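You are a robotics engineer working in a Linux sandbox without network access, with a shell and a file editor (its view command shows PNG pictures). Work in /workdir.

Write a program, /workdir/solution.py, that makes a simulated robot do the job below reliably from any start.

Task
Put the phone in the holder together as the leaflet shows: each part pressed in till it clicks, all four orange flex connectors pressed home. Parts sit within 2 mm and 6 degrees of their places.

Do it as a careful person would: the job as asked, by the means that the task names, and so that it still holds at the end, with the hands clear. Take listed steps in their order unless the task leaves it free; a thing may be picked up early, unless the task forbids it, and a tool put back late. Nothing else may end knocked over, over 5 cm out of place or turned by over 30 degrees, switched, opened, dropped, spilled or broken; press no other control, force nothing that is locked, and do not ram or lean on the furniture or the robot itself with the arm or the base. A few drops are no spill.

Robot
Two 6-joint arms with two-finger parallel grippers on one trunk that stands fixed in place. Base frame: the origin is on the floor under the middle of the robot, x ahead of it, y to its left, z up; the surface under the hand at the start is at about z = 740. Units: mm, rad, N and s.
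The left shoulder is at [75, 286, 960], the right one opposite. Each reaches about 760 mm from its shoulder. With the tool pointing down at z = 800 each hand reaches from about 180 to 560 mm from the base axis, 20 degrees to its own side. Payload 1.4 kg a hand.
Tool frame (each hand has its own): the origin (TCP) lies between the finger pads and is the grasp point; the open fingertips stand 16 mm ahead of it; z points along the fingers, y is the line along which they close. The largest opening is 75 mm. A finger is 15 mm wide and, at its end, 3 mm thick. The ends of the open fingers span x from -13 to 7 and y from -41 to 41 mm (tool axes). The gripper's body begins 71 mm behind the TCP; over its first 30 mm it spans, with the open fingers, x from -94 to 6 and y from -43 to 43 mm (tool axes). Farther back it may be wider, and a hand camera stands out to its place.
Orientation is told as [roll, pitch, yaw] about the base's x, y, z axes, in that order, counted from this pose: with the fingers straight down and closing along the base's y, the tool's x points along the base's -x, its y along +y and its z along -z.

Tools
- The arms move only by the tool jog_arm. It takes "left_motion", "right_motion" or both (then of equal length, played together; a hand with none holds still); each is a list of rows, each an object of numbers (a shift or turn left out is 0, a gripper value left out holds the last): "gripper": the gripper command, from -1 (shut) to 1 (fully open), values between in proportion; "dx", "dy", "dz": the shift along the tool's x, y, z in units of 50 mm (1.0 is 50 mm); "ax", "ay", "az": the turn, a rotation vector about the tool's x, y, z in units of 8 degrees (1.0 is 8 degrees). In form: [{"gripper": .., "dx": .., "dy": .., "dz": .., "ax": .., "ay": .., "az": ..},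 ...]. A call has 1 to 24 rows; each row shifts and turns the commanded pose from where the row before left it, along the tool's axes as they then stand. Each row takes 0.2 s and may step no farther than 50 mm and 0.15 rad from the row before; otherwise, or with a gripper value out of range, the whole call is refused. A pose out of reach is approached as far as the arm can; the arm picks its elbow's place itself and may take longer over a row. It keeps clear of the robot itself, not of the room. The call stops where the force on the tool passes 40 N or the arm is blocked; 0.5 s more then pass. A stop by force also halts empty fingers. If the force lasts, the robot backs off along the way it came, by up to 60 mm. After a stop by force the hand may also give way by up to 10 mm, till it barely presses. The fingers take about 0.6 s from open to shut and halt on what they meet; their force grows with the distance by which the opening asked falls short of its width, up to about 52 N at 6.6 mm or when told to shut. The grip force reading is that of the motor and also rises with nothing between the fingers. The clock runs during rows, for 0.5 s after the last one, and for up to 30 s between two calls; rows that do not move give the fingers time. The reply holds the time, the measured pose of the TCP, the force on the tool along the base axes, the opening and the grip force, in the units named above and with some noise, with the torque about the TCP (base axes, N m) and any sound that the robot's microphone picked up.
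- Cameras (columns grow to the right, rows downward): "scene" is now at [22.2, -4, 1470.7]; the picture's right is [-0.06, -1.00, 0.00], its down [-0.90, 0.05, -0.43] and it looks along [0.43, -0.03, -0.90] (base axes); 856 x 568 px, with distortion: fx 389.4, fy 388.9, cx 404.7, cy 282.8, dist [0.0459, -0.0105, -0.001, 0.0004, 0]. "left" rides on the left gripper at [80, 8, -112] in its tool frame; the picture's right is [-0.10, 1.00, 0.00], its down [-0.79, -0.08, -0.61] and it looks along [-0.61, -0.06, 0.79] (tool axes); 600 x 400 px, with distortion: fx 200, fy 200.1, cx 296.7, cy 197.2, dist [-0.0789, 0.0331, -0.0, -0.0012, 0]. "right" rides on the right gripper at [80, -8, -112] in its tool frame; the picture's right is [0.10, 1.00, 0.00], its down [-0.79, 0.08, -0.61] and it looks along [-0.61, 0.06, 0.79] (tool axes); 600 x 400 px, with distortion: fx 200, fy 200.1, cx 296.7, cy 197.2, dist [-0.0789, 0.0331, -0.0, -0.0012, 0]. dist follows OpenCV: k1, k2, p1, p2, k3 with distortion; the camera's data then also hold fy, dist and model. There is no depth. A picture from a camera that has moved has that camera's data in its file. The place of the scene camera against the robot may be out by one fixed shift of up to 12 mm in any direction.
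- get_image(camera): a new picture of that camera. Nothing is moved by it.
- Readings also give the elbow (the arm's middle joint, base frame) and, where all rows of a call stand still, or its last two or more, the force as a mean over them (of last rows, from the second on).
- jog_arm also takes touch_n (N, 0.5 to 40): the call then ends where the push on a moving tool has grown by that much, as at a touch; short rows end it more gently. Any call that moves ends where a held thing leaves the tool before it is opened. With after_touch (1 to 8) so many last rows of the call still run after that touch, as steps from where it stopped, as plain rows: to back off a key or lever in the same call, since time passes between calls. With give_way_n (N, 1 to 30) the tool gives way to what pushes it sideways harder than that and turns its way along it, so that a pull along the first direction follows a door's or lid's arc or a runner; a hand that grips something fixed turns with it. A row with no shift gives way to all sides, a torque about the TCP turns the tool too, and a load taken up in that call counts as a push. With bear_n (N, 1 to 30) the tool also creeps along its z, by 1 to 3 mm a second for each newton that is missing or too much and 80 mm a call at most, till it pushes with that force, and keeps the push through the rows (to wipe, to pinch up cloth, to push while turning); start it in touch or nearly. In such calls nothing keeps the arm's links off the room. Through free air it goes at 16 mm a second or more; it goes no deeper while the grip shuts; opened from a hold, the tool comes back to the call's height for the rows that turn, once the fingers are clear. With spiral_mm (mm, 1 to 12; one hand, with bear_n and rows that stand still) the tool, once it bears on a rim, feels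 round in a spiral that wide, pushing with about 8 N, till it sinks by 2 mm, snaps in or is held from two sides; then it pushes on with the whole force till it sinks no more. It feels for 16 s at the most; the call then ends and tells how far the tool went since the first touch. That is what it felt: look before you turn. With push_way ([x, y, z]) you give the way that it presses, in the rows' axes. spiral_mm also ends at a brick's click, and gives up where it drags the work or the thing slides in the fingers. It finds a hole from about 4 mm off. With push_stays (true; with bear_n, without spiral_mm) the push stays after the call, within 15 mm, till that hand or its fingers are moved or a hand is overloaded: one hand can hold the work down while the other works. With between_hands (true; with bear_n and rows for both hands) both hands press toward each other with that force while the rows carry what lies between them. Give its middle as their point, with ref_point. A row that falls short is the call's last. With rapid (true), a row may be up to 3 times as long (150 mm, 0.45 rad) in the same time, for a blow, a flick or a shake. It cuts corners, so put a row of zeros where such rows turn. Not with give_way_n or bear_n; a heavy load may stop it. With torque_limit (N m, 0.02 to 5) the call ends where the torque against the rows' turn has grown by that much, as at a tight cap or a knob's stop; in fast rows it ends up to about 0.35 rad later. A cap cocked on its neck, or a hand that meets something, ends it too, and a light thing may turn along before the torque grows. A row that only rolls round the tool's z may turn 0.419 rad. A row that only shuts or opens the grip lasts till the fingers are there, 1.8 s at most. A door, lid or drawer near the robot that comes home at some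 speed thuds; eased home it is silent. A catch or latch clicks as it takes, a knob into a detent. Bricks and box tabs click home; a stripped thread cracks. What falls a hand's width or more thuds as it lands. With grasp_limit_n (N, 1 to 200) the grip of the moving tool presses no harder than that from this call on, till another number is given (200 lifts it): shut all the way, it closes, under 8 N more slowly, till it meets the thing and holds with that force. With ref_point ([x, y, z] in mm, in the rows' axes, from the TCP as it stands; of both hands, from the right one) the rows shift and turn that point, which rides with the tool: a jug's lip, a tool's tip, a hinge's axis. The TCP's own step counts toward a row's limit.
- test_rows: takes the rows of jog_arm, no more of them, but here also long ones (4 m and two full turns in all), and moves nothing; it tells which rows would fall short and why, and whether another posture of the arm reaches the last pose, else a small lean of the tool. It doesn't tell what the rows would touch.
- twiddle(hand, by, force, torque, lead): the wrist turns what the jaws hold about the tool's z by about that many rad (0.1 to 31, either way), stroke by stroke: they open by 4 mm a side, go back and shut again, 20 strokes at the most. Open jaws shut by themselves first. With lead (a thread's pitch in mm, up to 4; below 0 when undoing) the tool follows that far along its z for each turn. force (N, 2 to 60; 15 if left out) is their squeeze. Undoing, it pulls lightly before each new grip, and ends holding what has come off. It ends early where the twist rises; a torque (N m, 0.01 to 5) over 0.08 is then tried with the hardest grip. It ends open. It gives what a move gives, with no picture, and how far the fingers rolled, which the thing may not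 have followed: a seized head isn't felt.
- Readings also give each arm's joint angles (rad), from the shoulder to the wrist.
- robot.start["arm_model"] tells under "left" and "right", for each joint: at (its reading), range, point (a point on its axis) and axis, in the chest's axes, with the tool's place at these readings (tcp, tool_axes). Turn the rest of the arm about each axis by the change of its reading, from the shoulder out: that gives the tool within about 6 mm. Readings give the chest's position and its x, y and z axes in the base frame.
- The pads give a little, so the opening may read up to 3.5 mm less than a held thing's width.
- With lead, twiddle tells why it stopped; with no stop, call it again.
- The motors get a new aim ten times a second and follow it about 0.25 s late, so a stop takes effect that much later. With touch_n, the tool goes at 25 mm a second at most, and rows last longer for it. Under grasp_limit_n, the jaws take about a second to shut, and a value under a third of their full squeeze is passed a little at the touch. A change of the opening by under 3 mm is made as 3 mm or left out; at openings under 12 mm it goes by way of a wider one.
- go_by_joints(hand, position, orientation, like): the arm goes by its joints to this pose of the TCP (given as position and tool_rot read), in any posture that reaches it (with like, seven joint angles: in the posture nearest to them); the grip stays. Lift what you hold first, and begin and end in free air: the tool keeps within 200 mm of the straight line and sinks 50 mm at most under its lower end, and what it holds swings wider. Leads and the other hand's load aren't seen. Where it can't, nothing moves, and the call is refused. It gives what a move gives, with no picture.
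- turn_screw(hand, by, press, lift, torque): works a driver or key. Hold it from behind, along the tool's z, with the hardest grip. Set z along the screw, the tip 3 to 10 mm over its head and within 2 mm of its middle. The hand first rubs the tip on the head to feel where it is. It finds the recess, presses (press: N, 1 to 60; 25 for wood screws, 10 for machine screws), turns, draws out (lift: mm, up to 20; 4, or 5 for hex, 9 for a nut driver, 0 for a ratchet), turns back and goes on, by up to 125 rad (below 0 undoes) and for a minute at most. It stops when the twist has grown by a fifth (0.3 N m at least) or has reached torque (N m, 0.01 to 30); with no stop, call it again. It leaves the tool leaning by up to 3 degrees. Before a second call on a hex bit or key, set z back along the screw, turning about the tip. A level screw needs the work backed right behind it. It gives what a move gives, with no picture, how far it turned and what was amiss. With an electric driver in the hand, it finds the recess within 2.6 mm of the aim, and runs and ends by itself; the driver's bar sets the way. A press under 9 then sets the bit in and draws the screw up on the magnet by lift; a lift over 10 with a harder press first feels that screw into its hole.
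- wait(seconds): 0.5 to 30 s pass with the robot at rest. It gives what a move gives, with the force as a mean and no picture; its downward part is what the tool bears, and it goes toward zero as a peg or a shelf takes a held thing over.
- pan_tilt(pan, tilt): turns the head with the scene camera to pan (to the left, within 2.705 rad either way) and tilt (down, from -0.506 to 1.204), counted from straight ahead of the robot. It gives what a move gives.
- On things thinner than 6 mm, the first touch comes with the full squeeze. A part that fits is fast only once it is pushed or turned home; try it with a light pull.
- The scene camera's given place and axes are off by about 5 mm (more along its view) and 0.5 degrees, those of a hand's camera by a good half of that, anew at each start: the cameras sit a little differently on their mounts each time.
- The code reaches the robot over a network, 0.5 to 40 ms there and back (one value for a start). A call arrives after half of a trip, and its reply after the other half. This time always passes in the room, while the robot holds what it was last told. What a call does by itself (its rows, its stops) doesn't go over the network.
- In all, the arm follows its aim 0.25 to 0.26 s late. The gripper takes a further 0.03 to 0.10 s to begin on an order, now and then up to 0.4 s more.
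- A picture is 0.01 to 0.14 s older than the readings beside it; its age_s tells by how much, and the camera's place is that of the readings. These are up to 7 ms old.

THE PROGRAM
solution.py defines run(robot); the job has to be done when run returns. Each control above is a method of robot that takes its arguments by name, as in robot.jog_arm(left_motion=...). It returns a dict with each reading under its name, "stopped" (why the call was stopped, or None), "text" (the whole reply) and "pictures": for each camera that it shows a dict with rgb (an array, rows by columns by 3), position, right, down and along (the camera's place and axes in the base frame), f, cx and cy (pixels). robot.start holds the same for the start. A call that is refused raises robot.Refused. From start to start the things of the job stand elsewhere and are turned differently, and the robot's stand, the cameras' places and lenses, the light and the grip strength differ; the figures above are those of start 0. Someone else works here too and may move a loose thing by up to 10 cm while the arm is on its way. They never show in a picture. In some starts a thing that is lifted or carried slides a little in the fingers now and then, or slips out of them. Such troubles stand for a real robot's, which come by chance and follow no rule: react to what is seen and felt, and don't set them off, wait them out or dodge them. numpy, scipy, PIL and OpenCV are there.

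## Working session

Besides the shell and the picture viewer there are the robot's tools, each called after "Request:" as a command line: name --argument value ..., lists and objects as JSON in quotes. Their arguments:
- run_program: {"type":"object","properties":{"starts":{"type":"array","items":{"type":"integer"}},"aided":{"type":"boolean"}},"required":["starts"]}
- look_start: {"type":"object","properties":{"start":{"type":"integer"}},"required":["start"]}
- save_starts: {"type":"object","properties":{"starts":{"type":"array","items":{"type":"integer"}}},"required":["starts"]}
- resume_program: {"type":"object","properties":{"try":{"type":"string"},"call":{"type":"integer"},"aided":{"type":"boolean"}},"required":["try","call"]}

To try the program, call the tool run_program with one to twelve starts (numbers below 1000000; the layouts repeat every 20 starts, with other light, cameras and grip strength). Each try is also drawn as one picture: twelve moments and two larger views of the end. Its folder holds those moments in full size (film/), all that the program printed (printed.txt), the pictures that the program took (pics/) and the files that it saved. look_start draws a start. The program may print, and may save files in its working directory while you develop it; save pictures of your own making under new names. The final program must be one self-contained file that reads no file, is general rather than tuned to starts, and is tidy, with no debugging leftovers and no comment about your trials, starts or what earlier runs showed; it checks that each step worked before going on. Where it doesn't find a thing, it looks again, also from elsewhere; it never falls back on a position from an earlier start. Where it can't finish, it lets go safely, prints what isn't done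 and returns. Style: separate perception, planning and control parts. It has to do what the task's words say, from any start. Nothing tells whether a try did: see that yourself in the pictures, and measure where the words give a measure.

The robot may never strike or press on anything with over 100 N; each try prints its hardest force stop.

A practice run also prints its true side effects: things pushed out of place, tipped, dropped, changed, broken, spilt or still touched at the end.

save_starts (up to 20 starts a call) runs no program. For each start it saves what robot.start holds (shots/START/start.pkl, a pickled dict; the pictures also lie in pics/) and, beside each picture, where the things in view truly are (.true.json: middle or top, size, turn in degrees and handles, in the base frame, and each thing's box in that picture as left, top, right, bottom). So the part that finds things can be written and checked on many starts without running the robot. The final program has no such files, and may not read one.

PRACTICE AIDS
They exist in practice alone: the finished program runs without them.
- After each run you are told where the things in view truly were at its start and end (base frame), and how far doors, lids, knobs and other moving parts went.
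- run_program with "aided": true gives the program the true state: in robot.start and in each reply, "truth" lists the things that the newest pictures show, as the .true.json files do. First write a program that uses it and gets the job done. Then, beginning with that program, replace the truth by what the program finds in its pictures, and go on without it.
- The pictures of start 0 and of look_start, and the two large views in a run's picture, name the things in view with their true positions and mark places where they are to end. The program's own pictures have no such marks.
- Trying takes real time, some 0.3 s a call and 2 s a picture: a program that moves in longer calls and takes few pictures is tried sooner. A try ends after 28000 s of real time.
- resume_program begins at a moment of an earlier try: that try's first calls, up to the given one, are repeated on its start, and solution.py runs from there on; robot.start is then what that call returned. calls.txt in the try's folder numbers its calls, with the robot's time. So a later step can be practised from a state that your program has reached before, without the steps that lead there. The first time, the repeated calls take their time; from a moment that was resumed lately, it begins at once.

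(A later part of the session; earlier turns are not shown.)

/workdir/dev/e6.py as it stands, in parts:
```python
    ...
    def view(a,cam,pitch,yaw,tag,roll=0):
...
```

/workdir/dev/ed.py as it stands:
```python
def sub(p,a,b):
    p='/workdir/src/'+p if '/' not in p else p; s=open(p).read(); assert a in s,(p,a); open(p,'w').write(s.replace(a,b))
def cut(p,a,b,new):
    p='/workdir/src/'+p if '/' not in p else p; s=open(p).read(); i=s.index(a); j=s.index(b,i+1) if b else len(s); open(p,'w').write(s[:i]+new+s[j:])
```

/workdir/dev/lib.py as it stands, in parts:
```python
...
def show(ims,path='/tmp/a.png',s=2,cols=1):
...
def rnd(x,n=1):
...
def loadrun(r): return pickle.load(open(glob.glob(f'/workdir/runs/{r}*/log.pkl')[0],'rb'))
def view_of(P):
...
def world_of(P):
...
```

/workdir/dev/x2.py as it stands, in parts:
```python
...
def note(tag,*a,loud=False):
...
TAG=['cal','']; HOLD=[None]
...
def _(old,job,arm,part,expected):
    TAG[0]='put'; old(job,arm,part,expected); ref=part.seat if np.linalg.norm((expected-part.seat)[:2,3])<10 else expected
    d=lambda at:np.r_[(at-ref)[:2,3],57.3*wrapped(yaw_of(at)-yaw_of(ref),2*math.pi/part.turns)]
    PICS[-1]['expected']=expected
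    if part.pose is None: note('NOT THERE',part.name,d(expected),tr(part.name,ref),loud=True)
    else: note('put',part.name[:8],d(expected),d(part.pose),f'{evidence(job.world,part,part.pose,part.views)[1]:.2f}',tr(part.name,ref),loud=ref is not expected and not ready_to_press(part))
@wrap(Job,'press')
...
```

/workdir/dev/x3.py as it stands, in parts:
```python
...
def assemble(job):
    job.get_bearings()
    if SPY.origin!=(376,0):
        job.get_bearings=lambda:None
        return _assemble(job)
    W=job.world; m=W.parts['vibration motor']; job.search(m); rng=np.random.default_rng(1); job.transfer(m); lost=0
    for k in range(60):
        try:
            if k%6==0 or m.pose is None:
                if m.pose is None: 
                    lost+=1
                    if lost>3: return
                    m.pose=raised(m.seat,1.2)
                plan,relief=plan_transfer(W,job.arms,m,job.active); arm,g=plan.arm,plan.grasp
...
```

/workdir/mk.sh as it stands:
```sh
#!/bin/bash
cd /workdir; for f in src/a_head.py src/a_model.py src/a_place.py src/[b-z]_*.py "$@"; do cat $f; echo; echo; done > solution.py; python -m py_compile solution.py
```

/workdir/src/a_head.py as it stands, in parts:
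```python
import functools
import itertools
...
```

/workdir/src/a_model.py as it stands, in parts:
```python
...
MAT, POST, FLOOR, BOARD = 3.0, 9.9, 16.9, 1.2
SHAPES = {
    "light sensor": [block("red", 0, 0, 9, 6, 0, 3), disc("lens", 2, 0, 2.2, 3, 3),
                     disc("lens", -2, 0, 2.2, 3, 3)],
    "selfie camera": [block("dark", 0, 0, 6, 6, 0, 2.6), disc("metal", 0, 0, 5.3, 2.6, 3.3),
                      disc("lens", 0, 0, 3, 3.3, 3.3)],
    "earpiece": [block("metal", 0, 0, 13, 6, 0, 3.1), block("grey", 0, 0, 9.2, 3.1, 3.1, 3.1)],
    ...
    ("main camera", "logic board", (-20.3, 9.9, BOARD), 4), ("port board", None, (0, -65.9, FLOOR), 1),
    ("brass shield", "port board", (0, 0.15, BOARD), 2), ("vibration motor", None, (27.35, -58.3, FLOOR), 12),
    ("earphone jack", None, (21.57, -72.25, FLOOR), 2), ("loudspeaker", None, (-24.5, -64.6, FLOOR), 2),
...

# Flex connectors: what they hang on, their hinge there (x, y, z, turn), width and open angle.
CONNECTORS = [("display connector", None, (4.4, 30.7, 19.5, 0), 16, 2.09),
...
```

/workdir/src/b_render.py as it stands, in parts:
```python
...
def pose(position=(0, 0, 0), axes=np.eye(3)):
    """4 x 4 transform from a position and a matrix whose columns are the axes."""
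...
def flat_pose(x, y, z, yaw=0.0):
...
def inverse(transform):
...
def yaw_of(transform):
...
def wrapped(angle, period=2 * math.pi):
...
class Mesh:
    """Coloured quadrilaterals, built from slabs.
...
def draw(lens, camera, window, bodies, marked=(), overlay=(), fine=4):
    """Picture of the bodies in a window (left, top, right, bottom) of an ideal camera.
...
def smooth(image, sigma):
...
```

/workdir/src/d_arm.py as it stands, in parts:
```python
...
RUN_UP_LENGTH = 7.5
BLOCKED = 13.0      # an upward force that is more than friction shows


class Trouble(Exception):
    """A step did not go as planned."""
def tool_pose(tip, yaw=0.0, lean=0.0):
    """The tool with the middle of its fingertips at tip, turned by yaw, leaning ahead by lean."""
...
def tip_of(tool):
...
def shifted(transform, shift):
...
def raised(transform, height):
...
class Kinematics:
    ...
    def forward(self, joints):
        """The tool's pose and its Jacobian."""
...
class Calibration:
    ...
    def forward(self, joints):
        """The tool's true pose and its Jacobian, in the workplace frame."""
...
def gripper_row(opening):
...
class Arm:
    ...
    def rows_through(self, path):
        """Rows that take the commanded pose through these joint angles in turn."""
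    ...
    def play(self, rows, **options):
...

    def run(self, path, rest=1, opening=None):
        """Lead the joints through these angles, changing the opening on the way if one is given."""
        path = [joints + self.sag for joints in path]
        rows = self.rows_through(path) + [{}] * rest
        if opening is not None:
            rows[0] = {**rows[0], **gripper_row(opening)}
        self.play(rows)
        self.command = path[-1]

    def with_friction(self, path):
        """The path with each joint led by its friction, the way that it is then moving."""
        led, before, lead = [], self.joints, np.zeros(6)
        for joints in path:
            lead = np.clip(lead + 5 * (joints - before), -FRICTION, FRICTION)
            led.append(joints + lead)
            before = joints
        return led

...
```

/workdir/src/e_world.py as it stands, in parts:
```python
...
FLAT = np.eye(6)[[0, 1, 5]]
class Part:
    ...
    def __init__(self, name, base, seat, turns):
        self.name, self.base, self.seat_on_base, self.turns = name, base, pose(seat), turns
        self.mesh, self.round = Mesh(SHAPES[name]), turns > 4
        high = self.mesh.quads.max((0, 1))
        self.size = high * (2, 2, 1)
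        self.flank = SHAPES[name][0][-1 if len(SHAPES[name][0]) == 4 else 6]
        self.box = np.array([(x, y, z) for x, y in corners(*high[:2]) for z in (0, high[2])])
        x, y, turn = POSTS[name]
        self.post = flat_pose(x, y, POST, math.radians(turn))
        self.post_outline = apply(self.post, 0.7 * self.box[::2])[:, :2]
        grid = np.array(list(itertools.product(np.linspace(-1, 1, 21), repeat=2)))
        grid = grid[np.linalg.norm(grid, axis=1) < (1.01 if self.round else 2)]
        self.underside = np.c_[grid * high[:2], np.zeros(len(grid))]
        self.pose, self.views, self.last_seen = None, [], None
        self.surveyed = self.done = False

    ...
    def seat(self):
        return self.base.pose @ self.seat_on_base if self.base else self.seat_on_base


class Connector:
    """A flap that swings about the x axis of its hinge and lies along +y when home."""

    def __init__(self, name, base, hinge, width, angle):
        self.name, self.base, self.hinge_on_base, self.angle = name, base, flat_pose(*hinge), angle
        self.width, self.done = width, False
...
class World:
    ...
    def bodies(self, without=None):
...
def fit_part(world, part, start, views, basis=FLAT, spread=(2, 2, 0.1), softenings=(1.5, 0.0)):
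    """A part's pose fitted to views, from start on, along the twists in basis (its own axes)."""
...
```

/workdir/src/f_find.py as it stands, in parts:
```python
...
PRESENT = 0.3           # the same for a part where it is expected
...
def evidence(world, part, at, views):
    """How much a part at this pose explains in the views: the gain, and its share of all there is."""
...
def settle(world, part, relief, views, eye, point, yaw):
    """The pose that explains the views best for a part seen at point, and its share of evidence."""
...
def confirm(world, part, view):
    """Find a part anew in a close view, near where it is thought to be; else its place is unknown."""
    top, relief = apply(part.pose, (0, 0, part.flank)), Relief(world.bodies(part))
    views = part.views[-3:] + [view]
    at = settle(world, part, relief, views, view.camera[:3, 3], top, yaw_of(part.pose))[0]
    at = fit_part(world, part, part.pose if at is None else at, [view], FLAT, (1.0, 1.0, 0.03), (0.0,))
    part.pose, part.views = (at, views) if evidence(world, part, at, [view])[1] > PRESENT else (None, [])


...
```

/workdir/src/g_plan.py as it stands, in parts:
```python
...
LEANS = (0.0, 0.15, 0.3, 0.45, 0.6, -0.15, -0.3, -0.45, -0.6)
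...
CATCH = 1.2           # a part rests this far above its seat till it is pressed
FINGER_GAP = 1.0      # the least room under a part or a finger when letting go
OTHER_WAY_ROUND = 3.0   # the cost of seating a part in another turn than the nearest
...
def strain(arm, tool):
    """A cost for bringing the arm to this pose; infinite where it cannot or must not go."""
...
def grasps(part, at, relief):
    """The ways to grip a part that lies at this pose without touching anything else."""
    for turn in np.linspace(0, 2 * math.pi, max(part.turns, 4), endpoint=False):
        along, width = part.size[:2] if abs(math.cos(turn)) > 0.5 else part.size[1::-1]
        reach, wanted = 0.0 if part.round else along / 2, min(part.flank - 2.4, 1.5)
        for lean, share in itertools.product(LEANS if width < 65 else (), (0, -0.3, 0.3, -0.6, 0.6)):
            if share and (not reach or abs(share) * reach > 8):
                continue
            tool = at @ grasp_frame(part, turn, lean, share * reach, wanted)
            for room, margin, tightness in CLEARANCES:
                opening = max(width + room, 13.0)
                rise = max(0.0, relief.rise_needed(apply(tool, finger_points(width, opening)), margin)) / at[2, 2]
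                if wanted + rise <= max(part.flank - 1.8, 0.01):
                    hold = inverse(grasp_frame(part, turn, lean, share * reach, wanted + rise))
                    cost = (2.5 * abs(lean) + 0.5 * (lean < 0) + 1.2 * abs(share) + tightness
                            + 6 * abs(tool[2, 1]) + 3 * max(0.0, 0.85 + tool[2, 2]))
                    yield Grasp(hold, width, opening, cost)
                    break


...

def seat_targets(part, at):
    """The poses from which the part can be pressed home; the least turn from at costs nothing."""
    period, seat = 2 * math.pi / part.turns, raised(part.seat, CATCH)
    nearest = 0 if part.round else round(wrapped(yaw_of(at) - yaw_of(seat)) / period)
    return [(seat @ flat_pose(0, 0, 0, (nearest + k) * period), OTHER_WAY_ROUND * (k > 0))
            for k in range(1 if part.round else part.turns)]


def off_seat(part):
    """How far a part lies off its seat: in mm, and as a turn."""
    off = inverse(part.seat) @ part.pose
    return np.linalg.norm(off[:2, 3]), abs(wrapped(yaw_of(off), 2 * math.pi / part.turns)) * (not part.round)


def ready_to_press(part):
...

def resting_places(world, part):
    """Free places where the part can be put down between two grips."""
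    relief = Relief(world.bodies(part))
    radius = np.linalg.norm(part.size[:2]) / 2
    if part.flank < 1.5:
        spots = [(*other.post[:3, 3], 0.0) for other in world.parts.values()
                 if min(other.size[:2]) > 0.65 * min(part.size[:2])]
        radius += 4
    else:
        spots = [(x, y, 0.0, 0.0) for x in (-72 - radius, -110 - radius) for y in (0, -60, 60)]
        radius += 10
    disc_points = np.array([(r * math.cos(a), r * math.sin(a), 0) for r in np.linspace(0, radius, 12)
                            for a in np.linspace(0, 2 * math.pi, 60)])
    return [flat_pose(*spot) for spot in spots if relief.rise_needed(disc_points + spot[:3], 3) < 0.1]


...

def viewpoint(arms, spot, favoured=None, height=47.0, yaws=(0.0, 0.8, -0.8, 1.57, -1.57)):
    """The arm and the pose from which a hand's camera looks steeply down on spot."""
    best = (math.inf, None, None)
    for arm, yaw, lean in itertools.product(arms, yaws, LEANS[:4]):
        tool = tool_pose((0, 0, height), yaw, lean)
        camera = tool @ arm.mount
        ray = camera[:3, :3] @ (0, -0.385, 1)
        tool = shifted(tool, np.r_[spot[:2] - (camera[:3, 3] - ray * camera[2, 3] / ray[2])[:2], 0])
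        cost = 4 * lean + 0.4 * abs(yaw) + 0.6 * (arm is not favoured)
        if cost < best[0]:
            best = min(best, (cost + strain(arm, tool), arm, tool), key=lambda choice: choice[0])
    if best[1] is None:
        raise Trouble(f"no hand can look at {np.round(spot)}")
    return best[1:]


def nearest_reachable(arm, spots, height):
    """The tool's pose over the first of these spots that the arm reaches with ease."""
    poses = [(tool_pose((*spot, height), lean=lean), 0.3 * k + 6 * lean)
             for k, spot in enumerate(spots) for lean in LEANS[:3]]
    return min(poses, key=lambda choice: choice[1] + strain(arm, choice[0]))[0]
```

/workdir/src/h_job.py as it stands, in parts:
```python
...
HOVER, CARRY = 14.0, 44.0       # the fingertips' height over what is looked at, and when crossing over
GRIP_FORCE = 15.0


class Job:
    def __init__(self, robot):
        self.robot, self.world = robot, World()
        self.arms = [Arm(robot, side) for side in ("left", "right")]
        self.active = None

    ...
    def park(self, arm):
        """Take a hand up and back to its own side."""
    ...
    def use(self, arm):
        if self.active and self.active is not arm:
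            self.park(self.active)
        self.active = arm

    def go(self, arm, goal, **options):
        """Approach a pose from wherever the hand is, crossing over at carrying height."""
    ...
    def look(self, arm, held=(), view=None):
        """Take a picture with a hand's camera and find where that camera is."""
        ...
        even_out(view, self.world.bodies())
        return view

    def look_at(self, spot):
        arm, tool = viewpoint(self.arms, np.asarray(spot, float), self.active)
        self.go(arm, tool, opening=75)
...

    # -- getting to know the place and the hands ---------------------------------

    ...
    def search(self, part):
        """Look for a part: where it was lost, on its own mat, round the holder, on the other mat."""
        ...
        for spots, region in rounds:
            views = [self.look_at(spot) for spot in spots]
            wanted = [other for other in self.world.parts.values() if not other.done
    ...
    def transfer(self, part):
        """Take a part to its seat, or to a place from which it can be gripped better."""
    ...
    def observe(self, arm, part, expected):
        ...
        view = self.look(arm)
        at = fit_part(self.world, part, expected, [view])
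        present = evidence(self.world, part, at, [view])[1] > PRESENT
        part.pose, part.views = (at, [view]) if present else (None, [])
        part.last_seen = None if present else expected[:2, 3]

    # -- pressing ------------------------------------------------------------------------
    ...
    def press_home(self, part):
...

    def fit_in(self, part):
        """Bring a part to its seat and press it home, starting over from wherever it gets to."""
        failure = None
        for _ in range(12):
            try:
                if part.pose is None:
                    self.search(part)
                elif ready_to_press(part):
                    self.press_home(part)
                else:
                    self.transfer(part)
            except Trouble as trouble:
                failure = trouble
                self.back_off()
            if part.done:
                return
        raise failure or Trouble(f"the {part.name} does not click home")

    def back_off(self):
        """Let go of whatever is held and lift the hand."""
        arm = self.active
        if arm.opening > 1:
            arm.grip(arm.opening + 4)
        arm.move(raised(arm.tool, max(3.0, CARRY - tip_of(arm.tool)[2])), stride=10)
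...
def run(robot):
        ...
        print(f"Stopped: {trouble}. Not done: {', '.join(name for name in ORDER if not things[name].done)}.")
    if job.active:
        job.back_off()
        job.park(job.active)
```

```bash
cd /workdir; cut -c1-150 runs/019_start101/notes.txt | grep -v " held " | head -64; cut -c1-150 runs/019_start160/notes.txt | head -16
```

```text
18 c16 p4 touch right 1.7 [-2.9 -3.8 12.2] [-3.5 2.9 -2 0.1 -0.4 -0.3] 1.0
36 c30 p9 touch left 1.5 [2 0.5 13.5] [0.2 0.3 1.8 -1.2 -0.9 0.2] 0.7
48 c36 p12 search light sensor ['light', 'selfi', 'earpi', 'logic', 'tin s', 'coppe', 'wide-', 'main ', 'camer'] [-115.2 275.1 9.9] T[0.2 -0.1 0.6] y-
60 c39 p13 hover light se [-114.9 274.8 9.9] [0.4 -0.2 0 -0.6] 0.90 T[-0.1 0.2 0.6] y0 t0/0
65 c42 p13 grip l [-0.5 0 -0.4] 5.8 6.0 lean 0.0 yaw 4.8 n 3
83 c53 p15 put light se [0.6 0 0] [-0.5 0.1 1.1] 0.74 T[0 0.2 1.6] y0 t0/0
90 c58 p15 press light se True [-4.6 1.8 11.2] [-18 75.8 23.2] [-0.7 0.4 -4.7] n 3
94 c60 p16 hover selfie c [-114.7 155.1 9.9] [0.5 0.4 0 0.7] 0.67 T[-0.3 -0.1 0.5] y-1 t0/0
99 c63 p16 grip l [-0.8 0 -0.4] 5.8 6.0 lean -0.2 yaw 9.5 n 3
114 c72 p18 put selfie c [0.4 0 0] [-0.2 -0.2 5.6] 0.58 T[0 0.2 1.5] y-1 t0/0
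125 c82 p18 press selfie c True [-1.9 1.4 27.3] [5.2 75.9 24.2] [-1.9 0.9 -8.5] n 8
132 c85 p19 hover earpiece [-118.6 221.8 3] [0 0.2 0 1.2] 0.58 T[0.6 0.2 0.5] y-1 t0/0
137 c88 p19 grip l [0 0 0.2] 12.2 13.0 lean -0.4 yaw 87.5 n 3
148 c95 p21 put earpiece [0.5 0.3 0] [-0.8 -0.1 -1.9] 0.38 T[-1.1 0.2 1.6] y0 t0/0
161 c103 p22 press earpiece True [-1.6 1.9 12.1] [18.9 75.8 23.2] [0 -0.2 -4.6] n 3
165 c105 p23 hover logic bo [44.9 170.1 9.9] [0.2 0.1 0 -0.2] 0.71 T[0.1 -0.1 -0.1] y-0 t0/0
172 c109 p23 grip l [0.4 0 0.9] 57.2 58.0 lean 0.0 yaw 85.4 n 4
192 c120 p25 put logic bo [1 -0.4 0] [0 -0.3 0.6] 0.72 T[0 -0.4 0.9] y1 t0/0
204 c128 p25 press logic bo True [-3.3 4.7 22.3] [-0.3 51.9 23.3] [-1.6 -0.2 -8] n 6
209 c130 p26 hover tin shie [-38 244.2 3] [0.5 0 0 0.5] 0.94 T[0 -0.2 0] y-0 t0/0
215 c134 p26 grip l [0.5 0 0] 15.1 16.0 lean -0.3 yaw 13.6 n 4
225 c141 p28 put tin shie [-0.4 -0.4 0] [0.3 0.2 -1] 0.92 T[-0.7 -0.4 1.9] y-1 t0/0
232 c146 p28 press tin shie True [-2.9 1.7 11.9] [26.9 58.7 25.7] [-0.6 -0.4 -5.1] n 3
238 c148 p29 hover copper s [-77.7 182.9 3] [0 -0.1 0 0.1] 0.95 T[0.7 0.1 0] y-1 t0/0
242 c151 p29 grip l [0.2 0 0.4] 19.1 20.0 lean 0.0 yaw -88.6 n 3
258 c161 p31 put copper s [-0.2 0 0] [0.1 0.1 -1.5] 0.91 T[0.5 -0.1 1.9] y0 t0/0
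269 c168 p31 press copper s True [-10 1.3 11.7] [-0.4 56.4 22.3] [-0.3 2.1 -3.3] n 3
275 c171 p32 hover wide-ang [-11.7 224.6 9.9] [0.5 -0.2 0 -0.2] 0.72 T[-0.3 0.4 0.1] y-1 t0/0
280 c174 p32 grip l [0.9 0 -0] 7.6 8.0 lean -0.2 yaw -3.9 n 3
290 c181 p34 put wide-ang [-0.3 -0.3 0] [-0.4 0.1 -0.6] 0.86 T[-0.4 0.5 1.9] y0 t0/0
296 c186 p34 press wide-ang True [2.8 -0.5 12.7] [-16.6 42.4 26.7] [0.1 0.2 -6.2] n 3
300 c188 p35 hover main cam [-16.3 194 3] [0.1 0.2 0 0.6] 0.89 T[0.3 0 -0.2] y0 t0/0
304 c191 p35 grip l [0 0 -0.1] 11.2 12.0 lean 0.0 yaw 27.7 n 3
314 c198 p37 put main cam [-0.3 0 0] [0.2 0.2 0.9] 0.71 T[0.4 0.2 1.8] y0 t0/0
323 c204 p37 press main cam True [-7.3 3.1 10.6] [-20.2 61.1 26] [-0.1 0.8 -6.1] n 3
336 c209 p39 surprise [-2.8 -5.9 -0.4 -0.3 -0.5 0.4]
341 c211 p40 search port board ['port ', 'brass', 'vibra', 'earph', 'louds', 'pouch', 'speak'] [-111.9 -187.7 3] T[-0.1 -0.3 0.2] y0 t0/0
358 c215 p41 hover port boa [-111.8 -188.2 3] [0.1 -0.4 0 -0.4] 0.59 T[-0.2 0.2 0.2] y1 t0/0
363 c218 p41 grip r [0.9 0 0.9] 25.2 26.0 lean -0.6 yaw 98.6 n 3
373 c224 p43 put port boa [0.2 -0.2 0] [-0.2 0.6 0.6] 0.65 T[0 0.9 1.3] y1 t0/0
390 c234 p44 press port boa True [-7.2 5 14] [5.4 -65.1 23.7] [-0.1 -0.2 -6.1] n 4
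395 c236 p45 GONE brass shield T[-0.1 0.5 0] y0 t0/0
400 c238 p46 hover brass sh [25.8 -121 1.9] [1.4 1.3 -1.1 -13] 0.47 T[-62.8 -43.2 1.2] y-77 t0/15
416 c240 p46 TROUBLE the left hand has come down on something
425 c243 p46 TROUBLE the left hand has come down on something
433 c246 p46 TROUBLE the left hand has come down on something
442 c250 p47 surprise [4 2.2 3.8 -5.8 5.2 0.7]
442 c250 p47 GONE brass shield T[-62.8 -43.2 1.2] y-77 t0/15
442 c250 p47 TROUBLE no way was found to grip the brass shield and bring it to its seat
450 c252 p47 TROUBLE no way was found to grip the brass shield and bring it to its seat
452 c254 p47 TROUBLE no way was found to grip the brass shield and bring it to its seat
454 c256 p47 TROUBLE no way was found to grip the brass shield and bring it to its seat
456 c258 p47 TROUBLE no way was found to grip the brass shield and bring it to its seat
458 c260 p47 TROUBLE no way was found to grip the brass shield and bring it to its seat
460 c262 p47 TROUBLE no way was found to grip the brass shield and bring it to its seat
462 c264 p47 TROUBLE no way was found to grip the brass shield and bring it to its seat
465 c266 p47 TROUBLE no way was found to grip the brass shield and bring it to its seat
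471 c271 p47 >> stopped in row 7 (left hand): the force on the tool passed its limit at 51 N (the readings are from after the stop); the commanded pos
18 c16 p4 touch right 1.7 [-0.8 -2 17.7] [5 0.2 1.6 -0.5 -1.2 -0.1] 0.5
36 c30 p9 touch left 1.6 [-0.5 1.3 17.3] [-2.6 -0.5 10.9 -0.6 -1.4 -0.1] 0.9
49 c37 p12 search vibration motor ['port ', 'brass', 'vibra', 'earph', 'louds', 'pouch', 'speak'] [-112 -287.1 9.9] T[0 0.1 0.6] y0 t0/0
56 c39 p13 hover vibratio [-111.8 -286.9 9.9] [0.2 0.2 0 0] 0.80 T[-0.2 -0.1 0.6] y0 t0/0
60 c42 p13 grip r [-0.7 0 -0.4] 9.0 9.8 lean 0.0 yaw -0.0 n 3
64 c44 p14 held [1 -0.9 0 -0.2 0.8 -0.2] T[-0.1 0.4 2.1] y1 t3/0
78 c53 p15 put vibratio [0.2 0.7 0] [0.1 -0.3 0] 0.75 T[-0.4 -0.7 1.6] y3 t0/0
81 c55 p16 hover vibratio [28.5 -58.5 16.9] [1 0.1 -1.2 0] 0.75 T[-1.5 -0.5 1.6] y3 t0/0
81 c55 p16 grasp right -0.2 [1.2 0 17.3]
90 c62 p16 cyc 1.0 [-0.1 0.4 1.3] 2.6 | [8 1 0 0 -1 0] tilt 3 2 0 z 20.0 11.0 0
103 c71 p16 cyc 0.0 [-0.2 0.4 0.3] 3.5 | [1 0 1 0 0 0] tilt 2 2 0 z 20.0 13.0 0
113 c75 p16 TROUBLE missed
116 c78 p17 hover vibratio [28.5 -58.2 16.9] [1.2 0.1 -1.2 0] 0.66 T[-1.5 0.2 1.6] y12 t0/0
131 c87 p17 cyc 1.0 [-0.4 -0.5 -0.1] 2.3 | [-3 1 0 0 -3 -1] tilt 3 2 0 z 20.0 6.0 0
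140 c91 p17 TROUBLE missed
143 c94 p18 hover vibratio [28.6 -57.8 16.9] [1.2 0.5 -1.2 0] 0.65 T[-1.6 -0.2 1.6] y10 t0/0
```

View /workdir/runs/019_start101/film.png

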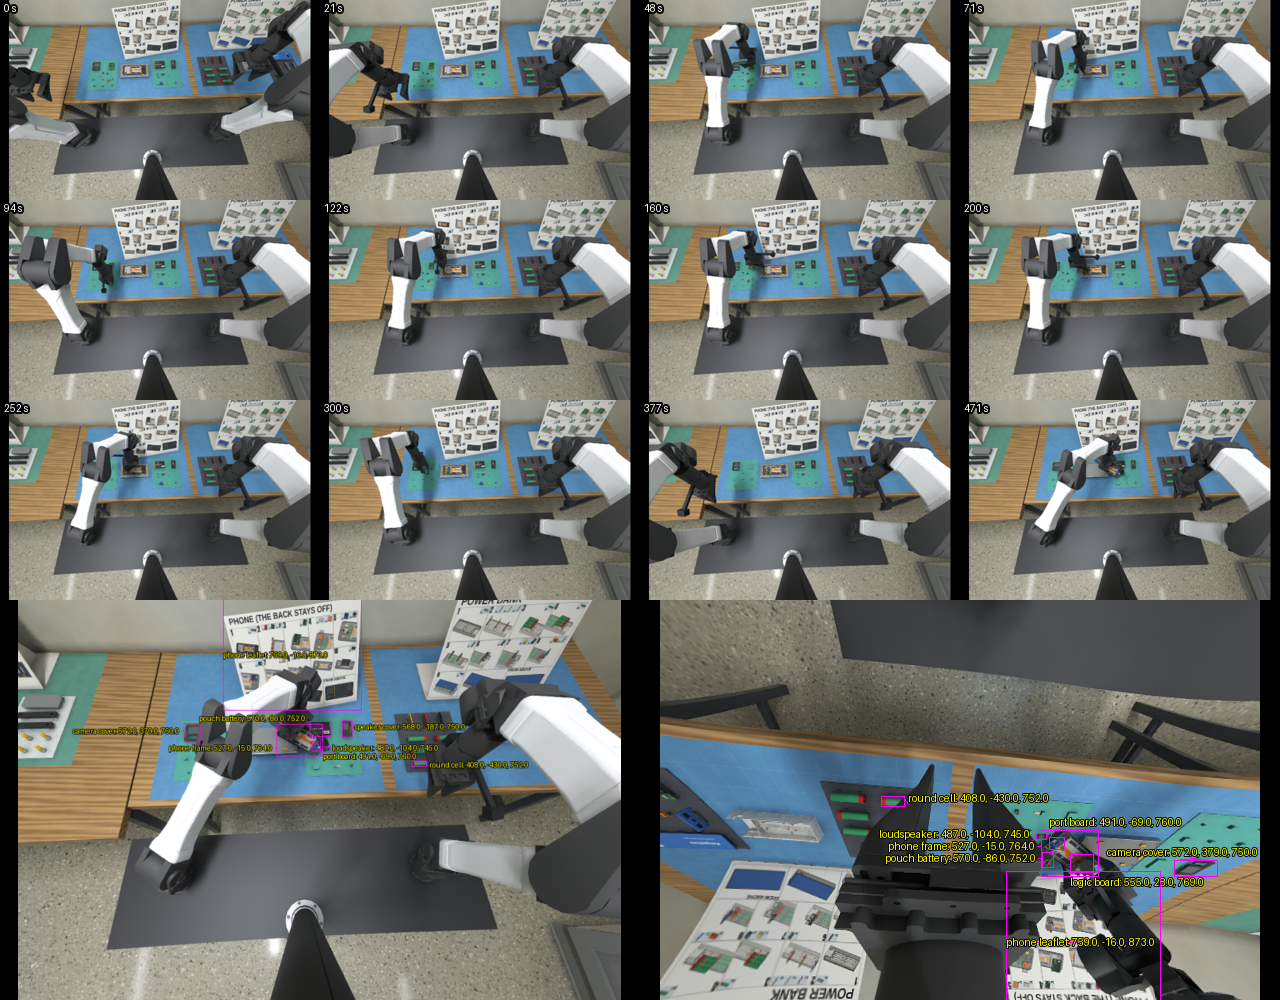

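```bash
cd /workdir/dev; python - <<'E'
from lib import *
LOG,PICS=loadrun('019_start101')
ims=[]
for k in (45,46,47):
    P=PICS[k]; v=view_of(P); W=world_of(P)
    d=smooth(draw(v.lens,v.camera,v.whole,W.bodies(),overlay=v.fingers)[...,:3],v.lens.blur)
    ims+= [v.image[:,60:540],d[:,60:540]]
    tool=P['camera']@inverse(P['mount']); print(k,P['side'],rnd(tip_of(tool)),rnd(tool[:3,2],2),rnd(tool[:3,1],2),rnd(P['camera'][:3,3]),rnd(P['joints'],2))
show(ims,s=1.4,cols=2)
for i in range(236,252):
    n,kw,o=LOG[i]
    if n=='jog_arm':
        s='left' if 'left_motion' in kw else 'right'
        print(i+1,s,len(kw[s+'_motion']),rnd(np.array(o[s+'_position'])-(526,100,740)),rnd(o[s+'_tool_rot'],2),rnd(o[s+'_force'],0),[ (t['centre'],t['yaw']) for t in o.get('truth') or [] if t['name']=='phone frame'])
E
```

```text
45 left [-33.6, -171, 21.4] [0.35, -0.25, -0.9] [0.58, 0.81, 0] [-132.7, -90.5, 99.7] [0.71, 1.08, 1.03, 0.57, 1.59, 0.13]
46 left [30.2, -121.4, 23.5] [0.47, -0.31, -0.83] [0.57, 0.82, 0.01] [-78.8, -37.4, 82.3] [0.58, 1.03, 1.18, 0.31, 1.55, 0.02]
47 left [21.6, -118, 20.5] [0.38, 0.12, -0.92] [-0.67, 0.72, -0.18] [-82.4, -183.1, 106.3] [0.63, 1.24, 0.69, 0.94, 1.94, 1.4]
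237 left 11 [20.1, -121.3, 38] [-0.03, -0.62, -0.56] [3, -1, 8] []
239 left 24 [13.3, -127.1, 39.7] [-0.23, -0.4, 0.86] [-9, 5, 13] []
240 left 1 [13.4, -127.1, 39.6] [-0.23, -0.4, 0.86] [-8, 7, 14] []
241 left 1 [15, -128, 40] [-0.23, -0.4, 0.86] [0, 0, 12] []
242 left 4 [17.2, -126.7, 62.1] [-0.24, -0.39, 0.86] [-10, 9, 0] []
243 left 6 [12.5, -124.9, 39.8] [-0.22, -0.4, 0.86] [1, -2, 15] []
244 left 1 [13.5, -126.6, 40.2] [-0.23, -0.4, 0.86] [0, -1, 14] []
245 left 4 [15, -124.2, 59.3] [-0.23, -0.39, 0.86] [-8, 6, -1] []
246 left 6 [12.8, -125, 39.5] [-0.22, -0.4, 0.86] [2, -2, 15] []
247 left 1 [14.5, -125.9, 40.1] [-0.23, -0.4, 0.86] [-3, 2, 14] []
248 left 4 [15.4, -124.3, 60.3] [-0.23, -0.4, 0.86] [-9, 7, 0] []
249 left 6 [13.4, -126.1, 39.8] [-0.23, -0.4, 0.86] [-8, 6, 12] []
251 left 1 [15.6, -127.7, 40.6] [-0.24, -0.4, 0.87] [-9, 7, 11] [([531.0, -15.0, 760.0], -121.0)]
252 left 4 [19.9, -128.5, 58.8] [-0.25, -0.39, 0.88] [-8, 6, 0] [([531.0, -15.0, 760.0], -120.0)]
```

View /tmp/a.png

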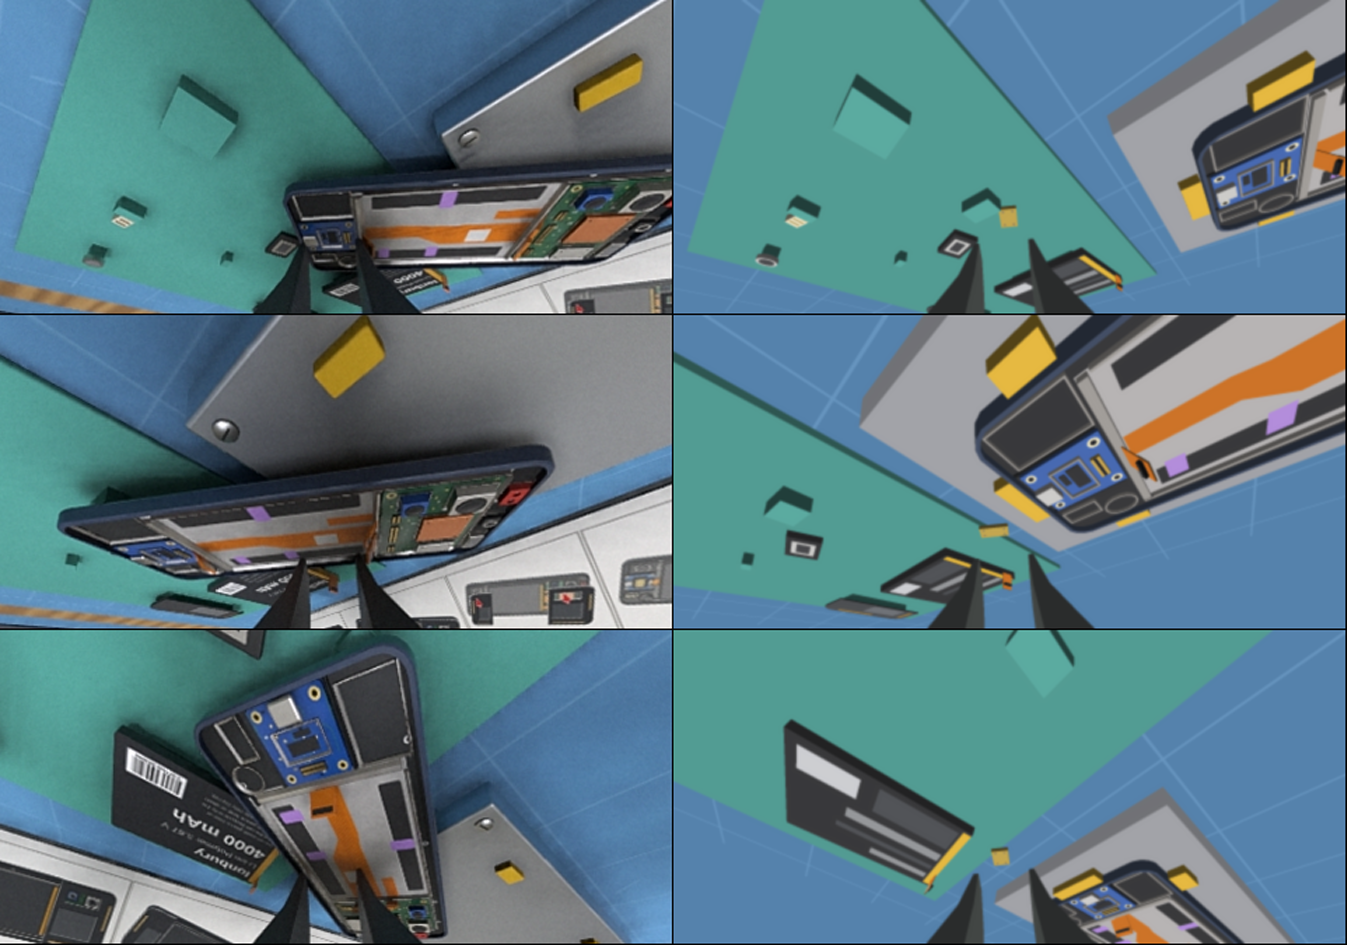

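```bash
cd /workdir && python - <<'E'
import sys; sys.path.insert(0,'dev')
from ed import *
cut('d_arm.py','    def run(self, path','    def with_friction','''    def run(self, path, rest=1, opening=None):
        """Lead the joints through these angles; a new opening is made once the hand is up."""
        led = [joints + self.sag for joints in path]
        rows = self.rows_through(led) + [{}] * rest
        if opening is not None:
            heights = [tip_of(self.calibration.forward(joints)[0])[2] for joints in [self.joints] + path]
            up = int(np.argmax(np.array(heights) >= min(max(heights) - 1, ABOVE_ALL)))
            first = min(len(self.rows_through(led[:up])) + (up > 0), len(rows) - 1)
            rows[first] = {**rows[first], **gripper_row(opening)}
        self.play(rows)
        self.command = led[-1]

''')
sub('d_arm.py',"BLOCKED = 13.0      # an upward force that is more than friction shows\n","BLOCKED = 13.0      # an upward force that is more than friction shows\nABOVE_ALL = 36.0    # no part of the work reaches this height\n")
sub('f_find.py',"""    at = settle(world, part, relief, views, view.camera[:3, 3], top, yaw_of(part.pose))[0]
    at = fit_part(world, part, part.pose if at is None else at, [view], FLAT, (1.0, 1.0, 0.03), (0.0,))
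""","""    at = None if part.over_seat else settle(world, part, relief, views, view.camera[:3, 3], top, yaw_of(part.pose))[0]
    at = fit_part(world, part, part.pose if at is None else at, [view], FLAT, (1.0, 1.0, 0.03), (0.0,))
""")
sub('e_world.py',"""        return self.base.pose @ self.seat_on_base if self.base else self.seat_on_base


class Connector""","""        return self.base.pose @ self.seat_on_base if self.base else self.seat_on_base

    @property
    def over_seat(self):
        return np.linalg.norm((self.pose - self.seat)[:3, 3]) < 4


class Connector""")
E
grep -n "def tilt_of" -B12 -A8 src/b_render.py | head -60
```

```text
35-    return pose(transform[:3, 3] + twist[:3], rotation(twist[3:]) @ transform[:3, :3])
36-
37-
38-def twist_between(start, end):
39-    """The twist that nudges the pose start into the pose end."""
40-    return np.r_[end[:3, 3] - start[:3, 3], rotation_vector(end[:3, :3] @ start[:3, :3].T)]
41-
42-
43-def yaw_of(transform):
44-    return math.atan2(transform[1, 0] - transform[0, 1], transform[0, 0] + transform[1, 1])
45-
46-
47:def tilt_of(transform):
48-    return math.acos(min(1.0, transform[2, 2]))
49-
50-
51-def wrapped(angle, period=2 * math.pi):
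52-    return (angle + period / 2) % period - period / 2
53-
54-
55-def unit(vector):
```

```bash
cd /workdir && python - <<'E'
import sys; sys.path.insert(0,'dev')
from ed import *
sub('a_model.py','("vibration motor", None, (27.35, -58.3, FLOOR), 12)','("vibration motor", None, (27.35, -58.3, FLOOR), 4)')
sub('e_world.py','self.mesh, self.round = Mesh(SHAPES[name]), turns > 4','self.mesh, self.round = Mesh(SHAPES[name]), name in ROUND')
sub('a_model.py','# Flex connectors:','ROUND = {"vibration motor"}     # its turn does not show, so it has to be kept as it was\n\n# Flex connectors:')
sub('g_plan.py','max(part.turns, 4), endpoint=False','12 if part.round else 4, endpoint=False')
cut('g_plan.py','def seat_targets','def resting_places','''def seat_targets(part, at):
    """The poses from which the part can be pressed home; the least turn from at costs nothing."""
    period, seat = 2 * math.pi / part.turns, raised(part.seat, CATCH)
    nearest = round(wrapped(yaw_of(at) - yaw_of(seat)) / period)
    return [(seat @ flat_pose(0, 0, 0, (nearest + k) * period), OTHER_WAY_ROUND * (k > 0)) for k in range(part.turns)]


def off_seat(part):
    """How far a part lies off its seat, as a share of what is allowed before pressing."""
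    off = inverse(part.seat) @ part.pose
    return max(np.linalg.norm(off[:2, 3]) / SEAT_SHIFT, abs(wrapped(yaw_of(off), 2 * math.pi / part.turns)) / SEAT_TURN)


''')
sub('g_plan.py','FINGER_GAP = 1.0 ','SEAT_SHIFT, SEAT_TURN = 1.6, 0.08       # how well a part must lie to be pressed\nFINGER_GAP = 1.0 ')
cut('g_plan.py','def viewpoint','def nearest_reachable','''def viewpoint(arms, spot, favoured, close=False):
    """The arm and the pose from which a hand's camera looks steeply down on spot (x, y, z).

    Leaning the hand ahead brings its camera down for a close look.
    """
    height, leans, sight = (38.0, (0.6, 0.45, 0.3), -0.75) if close else (47.0, LEANS[:4], -0.385)
    best = (math.inf, None, None)
    for arm, yaw, lean in itertools.product(arms, (0.0, 0.8, -0.8, 1.57, -1.57), leans):
        tool = tool_pose((0, 0, height), yaw, lean)
        camera = tool @ arm.mount
        ray = camera[:3, :3] @ (0, sight, 1)
        tool = shifted(tool, spot - camera[:3, 3] - ray * (spot[2] - camera[2, 3]) / ray[2])
        cost = 4 * abs(lean - leans[0]) + 0.4 * abs(yaw) + 0.6 * (arm is not favoured)
        if cost < best[0]:
            best = min(best, (cost + strain(arm, tool), arm, tool), key=lambda choice: choice[0])
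    if best[1] is None:
        raise Trouble(f"no hand can look at {np.round(spot)}")
    return best[1:]


''')
cut('h_job.py','    def look_at','    # -- getting to know','''    def look_at(self, spot, close=False):
        arm, tool = viewpoint(self.arms, np.asarray(spot, float), self.active, close)
        self.go(arm, tool, opening=75)
        return self.look(arm)

''')
sub('h_job.py','views = [self.look_at(spot) for spot in spots]','views = [self.look_at((*spot, 0)) for spot in spots]')
sub('h_job.py','''        at = fit_part(self.world, part, expected, [view])
        present = evidence(self.world, part, at, [view])[1] > PRESENT
        part.pose, part.views = (at, [view]) if present else (None, [])
        part.last_seen = None if present else expected[:2, 3]
''','''        part.pose, part.views = fit_part(self.world, part, expected, [view]), [view]
        if part.over_seat and off_seat(part) > 0.6 and part.size[:2].max() < 16:
            part.views.append(self.look_at(expected[:3, 3], close=True))
            part.pose = fit_part(self.world, part, part.pose, part.views)
        if evidence(self.world, part, part.pose, part.views)[1] < PRESENT:
            part.pose, part.views, part.last_seen = None, [], expected[:2, 3]
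''')
cut('h_job.py','    def fit_in','    def back_off','''    def fit_in(self, part):
        """Bring a part to its seat and press it home, starting over from wherever it gets to."""
        failure, transfers, presses = None, 0, 0
        for _ in range(24):
            try:
                if part.pose is None:
                    self.search(part)
                elif presses < 2 and off_seat(part) < (1.0 if transfers < 3 else 1.3):
                    presses += 1
                    self.press_home(part)
                else:
                    if part.round and presses == 2:
                        part.pose = part.pose @ flat_pose(0, 0, 0, BLIND_TURN)
                    transfers, presses = transfers + 1, 0
                    self.transfer(part)
            except Trouble as trouble:
                failure = trouble
                self.back_off()
            if part.done:
                return
        raise failure or Trouble(f"the {part.name} does not click home")

''')
sub('h_job.py','GRIP_FORCE = 15.0\n','GRIP_FORCE = 15.0\nBLIND_TURN = 0.37       # a round part that does not click is tried again, turned by this much\n')
cut('h_job.py','    if job.active:\n        job.back_off()',None,'''    with contextlib.suppress(Trouble, robot.Refused):
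        job.back_off()
        job.park(job.active)
''')
sub('h_job.py','self.active = None','self.active = self.arms[0]')
sub('h_job.py','if self.active and self.active is not arm:','if self.active is not arm:')
sub('a_head.py','import functools','import contextlib\nimport functools')
sub('dev/x2.py','loud=ref is not expected and not ready_to_press(part))','len(part.views),loud=ref is not expected and off_seat(part)>1)')
sub('dev/x3.py',"job.transfer(m); lost=0","""lost=0
    for k in range(3):
        TAG[:]='close',m.name; arm=job.arms[1]; tool=tool_pose((0,0,20),(0,1.2,-1.2)[k],0.7); cam=tool@arm.mount; ray=cam[:3,:3]@(0,-0.8,1)
        tool=shifted(tool,np.r_[m.pose[:2,3]-(cam[:3,3]-ray*(cam[2,3]-13)/ray[2])[:2],0])
        if strain(arm,tool)<9: job.go(arm,tool,opening=75); job.look(arm); note('close',k,loud=True)
    job.transfer(m)""")
E
./mk.sh dev/x2.py dev/x3.py
```

```text
(no output)
```

Request:
run_program --starts '[180,121]' --aided true

```text
start 180: the program ran to its end; ended at 442 s after 289 calls; force stops 0; side effects: none; picture: runs/020_start180/film.png
truly, at the start (base frame, mm): earpiece middle [257.0, 204.0, 745.0], turned -101.0 degrees; light sensor middle [261.0, 275.0, 752.0], turned -85.0 degrees; logic board middle [421.0, 174.0, 751.0], turned -96.0 degrees; copper shield middle [356.0, 181.0, 744.0], turned -82.0 degrees; tin shield middle [291.0, 254.0, 744.0], turned -88.0 degrees; main camera middle [327.0, 268.0, 745.0], turned -74.0 degrees; wide-angle camera middle [364.0, 225.0, 752.0], turned -95.0 degrees; port board middle [264.0, -165.0, 752.0], turned -79.0 degrees; brass shield middle [316.0, -283.0, 744.0], turned -73.0 degrees; vibration motor middle [264.0, -287.0, 752.0], turned -90.0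 degrees; loudspeaker middle [355.0, -206.0, 745.0], turned -116.0 degrees; earphone jack middle [279.0, -236.0, 745.0], turned -69.0 degrees; pouch battery middle [418.0, -183.0, 752.0], turned -87.0 degrees; camera cover middle [423.0, 274.0, 750.0], turned -91.0 degrees; speaker cover middle [418.0, -287.0, 750.0], turned -94.0 degrees; display connector middle [381.0, 28.0, 765.0], turned to 120.0 degrees (shut 0.0, open 125.0)
truly, at the end (base frame, mm): selfie camera middle [316.0, 164.0, 752.0], turned -90.0 degrees; earpiece middle [257.0, 204.0, 745.0], turned -101.0 degrees; light sensor middle [261.0, 275.0, 752.0], turned -85.0 degrees; logic board middle [421.0, 174.0, 751.0], turned -96.0 degrees; copper shield middle [356.0, 181.0, 744.0], turned -82.0 degrees; tin shield middle [291.0, 254.0, 744.0], turned -88.0 degrees; main camera middle [327.0, 268.0, 745.0], turned -74.0 degrees; wide-angle camera middle [364.0, 225.0, 752.0], turned -95.0 degrees; port board middle [264.0, -165.0, 752.0], turned -79.0 degrees; brass shield middle [316.0, -283.0, 744.0], turned -73.0 degrees; loudspeaker middle [355.0, -206.0, 745.0], turned -116.0 degrees; earphone jack middle [279.0, -236.0, 745.0], turned -69.0 degrees; pouch battery middle [418.0, -183.0, 752.0], turned -87.0 degrees; camera cover middle [423.0, 274.0, 750.0], turned -91.0 degrees; speaker cover middle [418.0, -287.0, 750.0], turned -94.0 degrees; round cell middle [258.0, -530.0, 752.0], turned -90.0 degrees
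truly, parts that move: display connector turns from 0 (shut) to 125 (open) degrees: 120 at the start, 120 to 120 on the way, 120 at the end; port connector turns from 0 (shut) to 125 (open) degrees: 120 at the start, 120 to 120 on the way, 120 at the end
59 c40 p13 close 0
65 c42 p14 close 1
73 c45 p15 close 2
97 c60 p19 grasp right -0.2 [1.2 0 17.3]
158 c100 p19 TROUBLE missed
209 c137 p21 TROUBLE missed
313 c202 p23 TROUBLE missed
435 c283 p25 TROUBLE missed
442 c289 p25 FINAL unseen ['light', 'selfi', 'earpi', 'logic', 'tin s', 'coppe', 'wide-', 'main ', 'port ', 'brass', 'vibra', 'earph', 'louds', 'pouch', 'speak'
done 0 0 clock 442 calls 289 pics 26 real 615 cpu 15

start 121: the program ran to its end; ended at 1177 s after 688 calls; force stops 0; side effects: none; picture: runs/020_start121/film.png
truly, at the start (base frame, mm): logic board middle [571.0, 270.0, 751.0], turned -94.0 degrees; copper shield middle [449.0, 283.0, 744.0], turned -90.0 degrees; tin shield middle [488.0, 344.0, 744.0], turned -77.0 degrees; main camera middle [510.0, 294.0, 745.0], turned -62.0 degrees; port board middle [414.0, -88.0, 745.0], turned -80.0 degrees; brass shield middle [489.0, -65.0, 744.0], turned -125.0 degrees; loudspeaker middle [487.0, -104.0, 745.0], turned -77.0 degrees; pouch battery middle [568.0, -83.0, 752.0], turned -87.0 degrees; camera cover middle [572.0, 379.0, 750.0], turned -89.0 degrees; speaker cover middle [568.0, -187.0, 750.0], turned -94.0 degrees; round cell middle [408.0, -430.0, 752.0], turned -90.0 degrees; round cell middle [408.0, -530.0, 752.0], turned 90.0 degrees; round cell middle [457.0, -430.0, 752.0], turned 90.0 degrees; round cell middle [457.0, -530.0, 752.0], turned -90.0 degrees; round cell middle [507.0, -430.0, 752.0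], turned -90.0 degrees; round cell middle [507.0, -530.0, 752.0], turned 90.0 degrees
truly, at the end (base frame, mm): logic board middle [526.0, 152.0, 758.0], turned -90.0 degrees; main camera middle [506.0, 162.0, 760.0], turned -91.0 degrees; wide-angle camera middle [504.0, 143.0, 760.0], turned -90.0 degrees; pouch battery middle [526.0, 91.0, 759.0], turned -90.0 degrees; camera cover middle [526.0, 156.0, 761.0], turned -90.0 degrees; speaker cover middle [526.0, 35.0, 761.0], turned -89.0 degrees; round cell middle [408.0, -430.0, 752.0], turned -90.0 degrees; round cell middle [457.0, -430.0, 752.0], turned 90.0 degrees; round cell middle [408.0, -530.0, 752.0], turned 90.0 degrees; round cell middle [457.0, -530.0, 752.0], turned -90.0 degrees; round cell middle [507.0, -430.0, 752.0], turned -90.0 degrees; round cell middle [507.0, -530.0, 752.0], turned 90.0 degrees; phone frame middle [526.0, 100.0, 757.0], turned -90.0 degrees; contact plate middle [588.0, -425.0, 752.0], turned -90.0 degrees; contact plate middle [588.0, -480.0, 752.0], turned -90.0 degrees
truly, parts that move: display connector turns from 0 (shut) to 125 (open) degrees: 120 at the start, -0 to 120.1 on the way, -0 at the end; fingerprint connector turns from 0 (shut) to 125 (open) degrees: 120 at the start, -0 to 120 on the way, -0 at the end; pouch battery connector turns from 0 (shut) to 125 (open) degrees: 95 at the start, -0 to 95 on the way, -0 at the end; port connector turns from 0 (shut) to 125 (open) degrees: 120 at the start, 120 to 120.1 on the way, 120.1 at the end
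83 c52 p16 put light se [0.2 0.5 0] [2 1.1 0.3] 0.82 T[2 1.2 1.6] y0 t0/0 2
114 c70 p20 put light se [-0.3 -0.1 0] [1.5 -2.4 2] 0.75 T[1 -2.8 1.6] y0 t7/0 2
146 c89 p24 put light se [0.3 0.2 0] [-0.4 -0.2 8.9] 0.74 T[-1 -0.8 1.6] y8 t0/0 2
242 c147 p33 NOT THERE earpiece [-0.5 -0.1 0] T[0.9 0.2 1.6] y0 t0/0
261 c155 p36 search earpiece ['earpi'] [20.7 76.7 17.6] T[0.3 -0.3 0.9] y-1 t0/12
356 c205 p42 NOT THERE tin shield [-0.4 0.2 0] T[12.5 2.7 1.9] y89 t5/0
378 c214 p45 search tin shield ['tin s'] [34.4 60.4 19.6] T[-0.4 0.6 0.4] y-1 t5/0
428 c244 p48 press tin shie False [-5.8 0.3 26.9] [19.6 54.3 23.1] [-0.5 2.7 -6.5] n 8
751 c423 p77 press earphone False [-9.4 3.8 26.2] [24.7 -70.1 26.6] [1.1 1.6 -9.2] n 8
771 c438 p78 press earphone False [-4.7 0.8 27.7] [26 -71 24.9] [0.4 2.3 -7.5] n 8
812 c468 p82 press earphone False [-6.3 2.7 26.1] [25.7 -71.8 25.7] [1.8 1.8 -7.7] n 8
901 c522 p90 flap display  0.2 T?
925 c540 p92 flap fingerpr 0.2 T?
1071 c624 p102 FLAPS []
1102 c641 p105 put speaker  [-0.6 -0.8 0] [-1.1 -1.9 -0.3] 0.81 T[-1 -2 0.5] y-1 t0/0 1
1178 c688 p111 FINAL unseen [] vibra [0.6 0.3 0.6] y29 t0
done 16 4 clock 1178 calls 688 pics 112 real 1591 cpu 74
```

```bash
cd /workdir; for r in runs/020*180; do echo $r; grep " cyc " $r/notes.txt | cut -d' ' -f5- | sort -n -s | cut -c1-90 | sed 's/\.0//g'; done
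```

```text
runs/020_start180
-1 [-0.3 0 -1.1] 8.6 | [0 0 1 0 1 5] tilt 2 2 0 z 20 -4 0
-1 [0.2 0.1 -0.4] 6.8 | [2 0 0 0 0 0] tilt 2 2 0 z 20 12 0
-1 [-0.2 1.1 -0.6] 5.7 | [18 1 0 0 -1 3] tilt 1 1 0 z 20 32 0
-1 [-0.6 0.5 -0.4] 5.3 | [-20 0 0 0 -1 2] tilt 3 2 0 z 20 15 0
-1 [0.2 -0.6 -0.9] 7.4 | [-1 -1 1 -1 1 0] tilt 4 3 0 z 20 12 0
0 [-0.3 1 0.5] 1.4 | [-2 1 0 0 0 0] tilt 2 1 0 z 20 -11 0
0 [0.2 0 0.3] 2.8 | [0 0 0 0 0 0] tilt 3 3 0 z 20 14 0
0 [0.7 -0.4 -0.1] 2.2 | [-1 0 0 0 0 0] tilt 4 4 0 z 20 11 0
0 [0.4 -0.4 -0.3] 3.8 | [0 0 0 0 -1 1] tilt 4 4 0 z 20 34 0
0 [0.2 0.8 0.1] 3.7 | [-1 0 0 0 2 0] tilt 2 1 0 z 20 34 0
0 [-0.2 -0.4 -0] 4.4 | [3 0 0 0 3 0] tilt 28 28 0 z 20 13 0
1 [-0.4 0.7 0.9] 1.6 | [1 0 0 0 0 0] tilt 4 4 0 z 20 -10 0
1 [0.4 -0.1 1.5] 2.4 | [-4 0 0 0 0 0] tilt 2 2 0 z 20 -8 0
1 [-0.1 0.5 1.3] 2.8 | [1 0 0 0 0 0] tilt 2 2 0 z 20 13 0
1 [-0.2 0.3 1.1] 2.4 | [-2 0 1 0 0 0] tilt 3 3 0 z 20 12 0
1 [1.1 0.7 2.1] 2.7 | [2 -1 1 0 0 0] tilt 2 1 0 z 20 34 0
1 [-0.2 -0.2 1] 1.8 | [-2 0 1 0 0 0] tilt 5 4 0 z 20 33 0
1 [-2.6 0.5 1.3] 1.6 | [-8 0 0 0 0 0] tilt 1 1 1 z 20 7 0
1 [0.4 0.5 0.9] 2.2 | [1 0 0 0 -1 0] tilt 2 2 0 z 20 12 0
```

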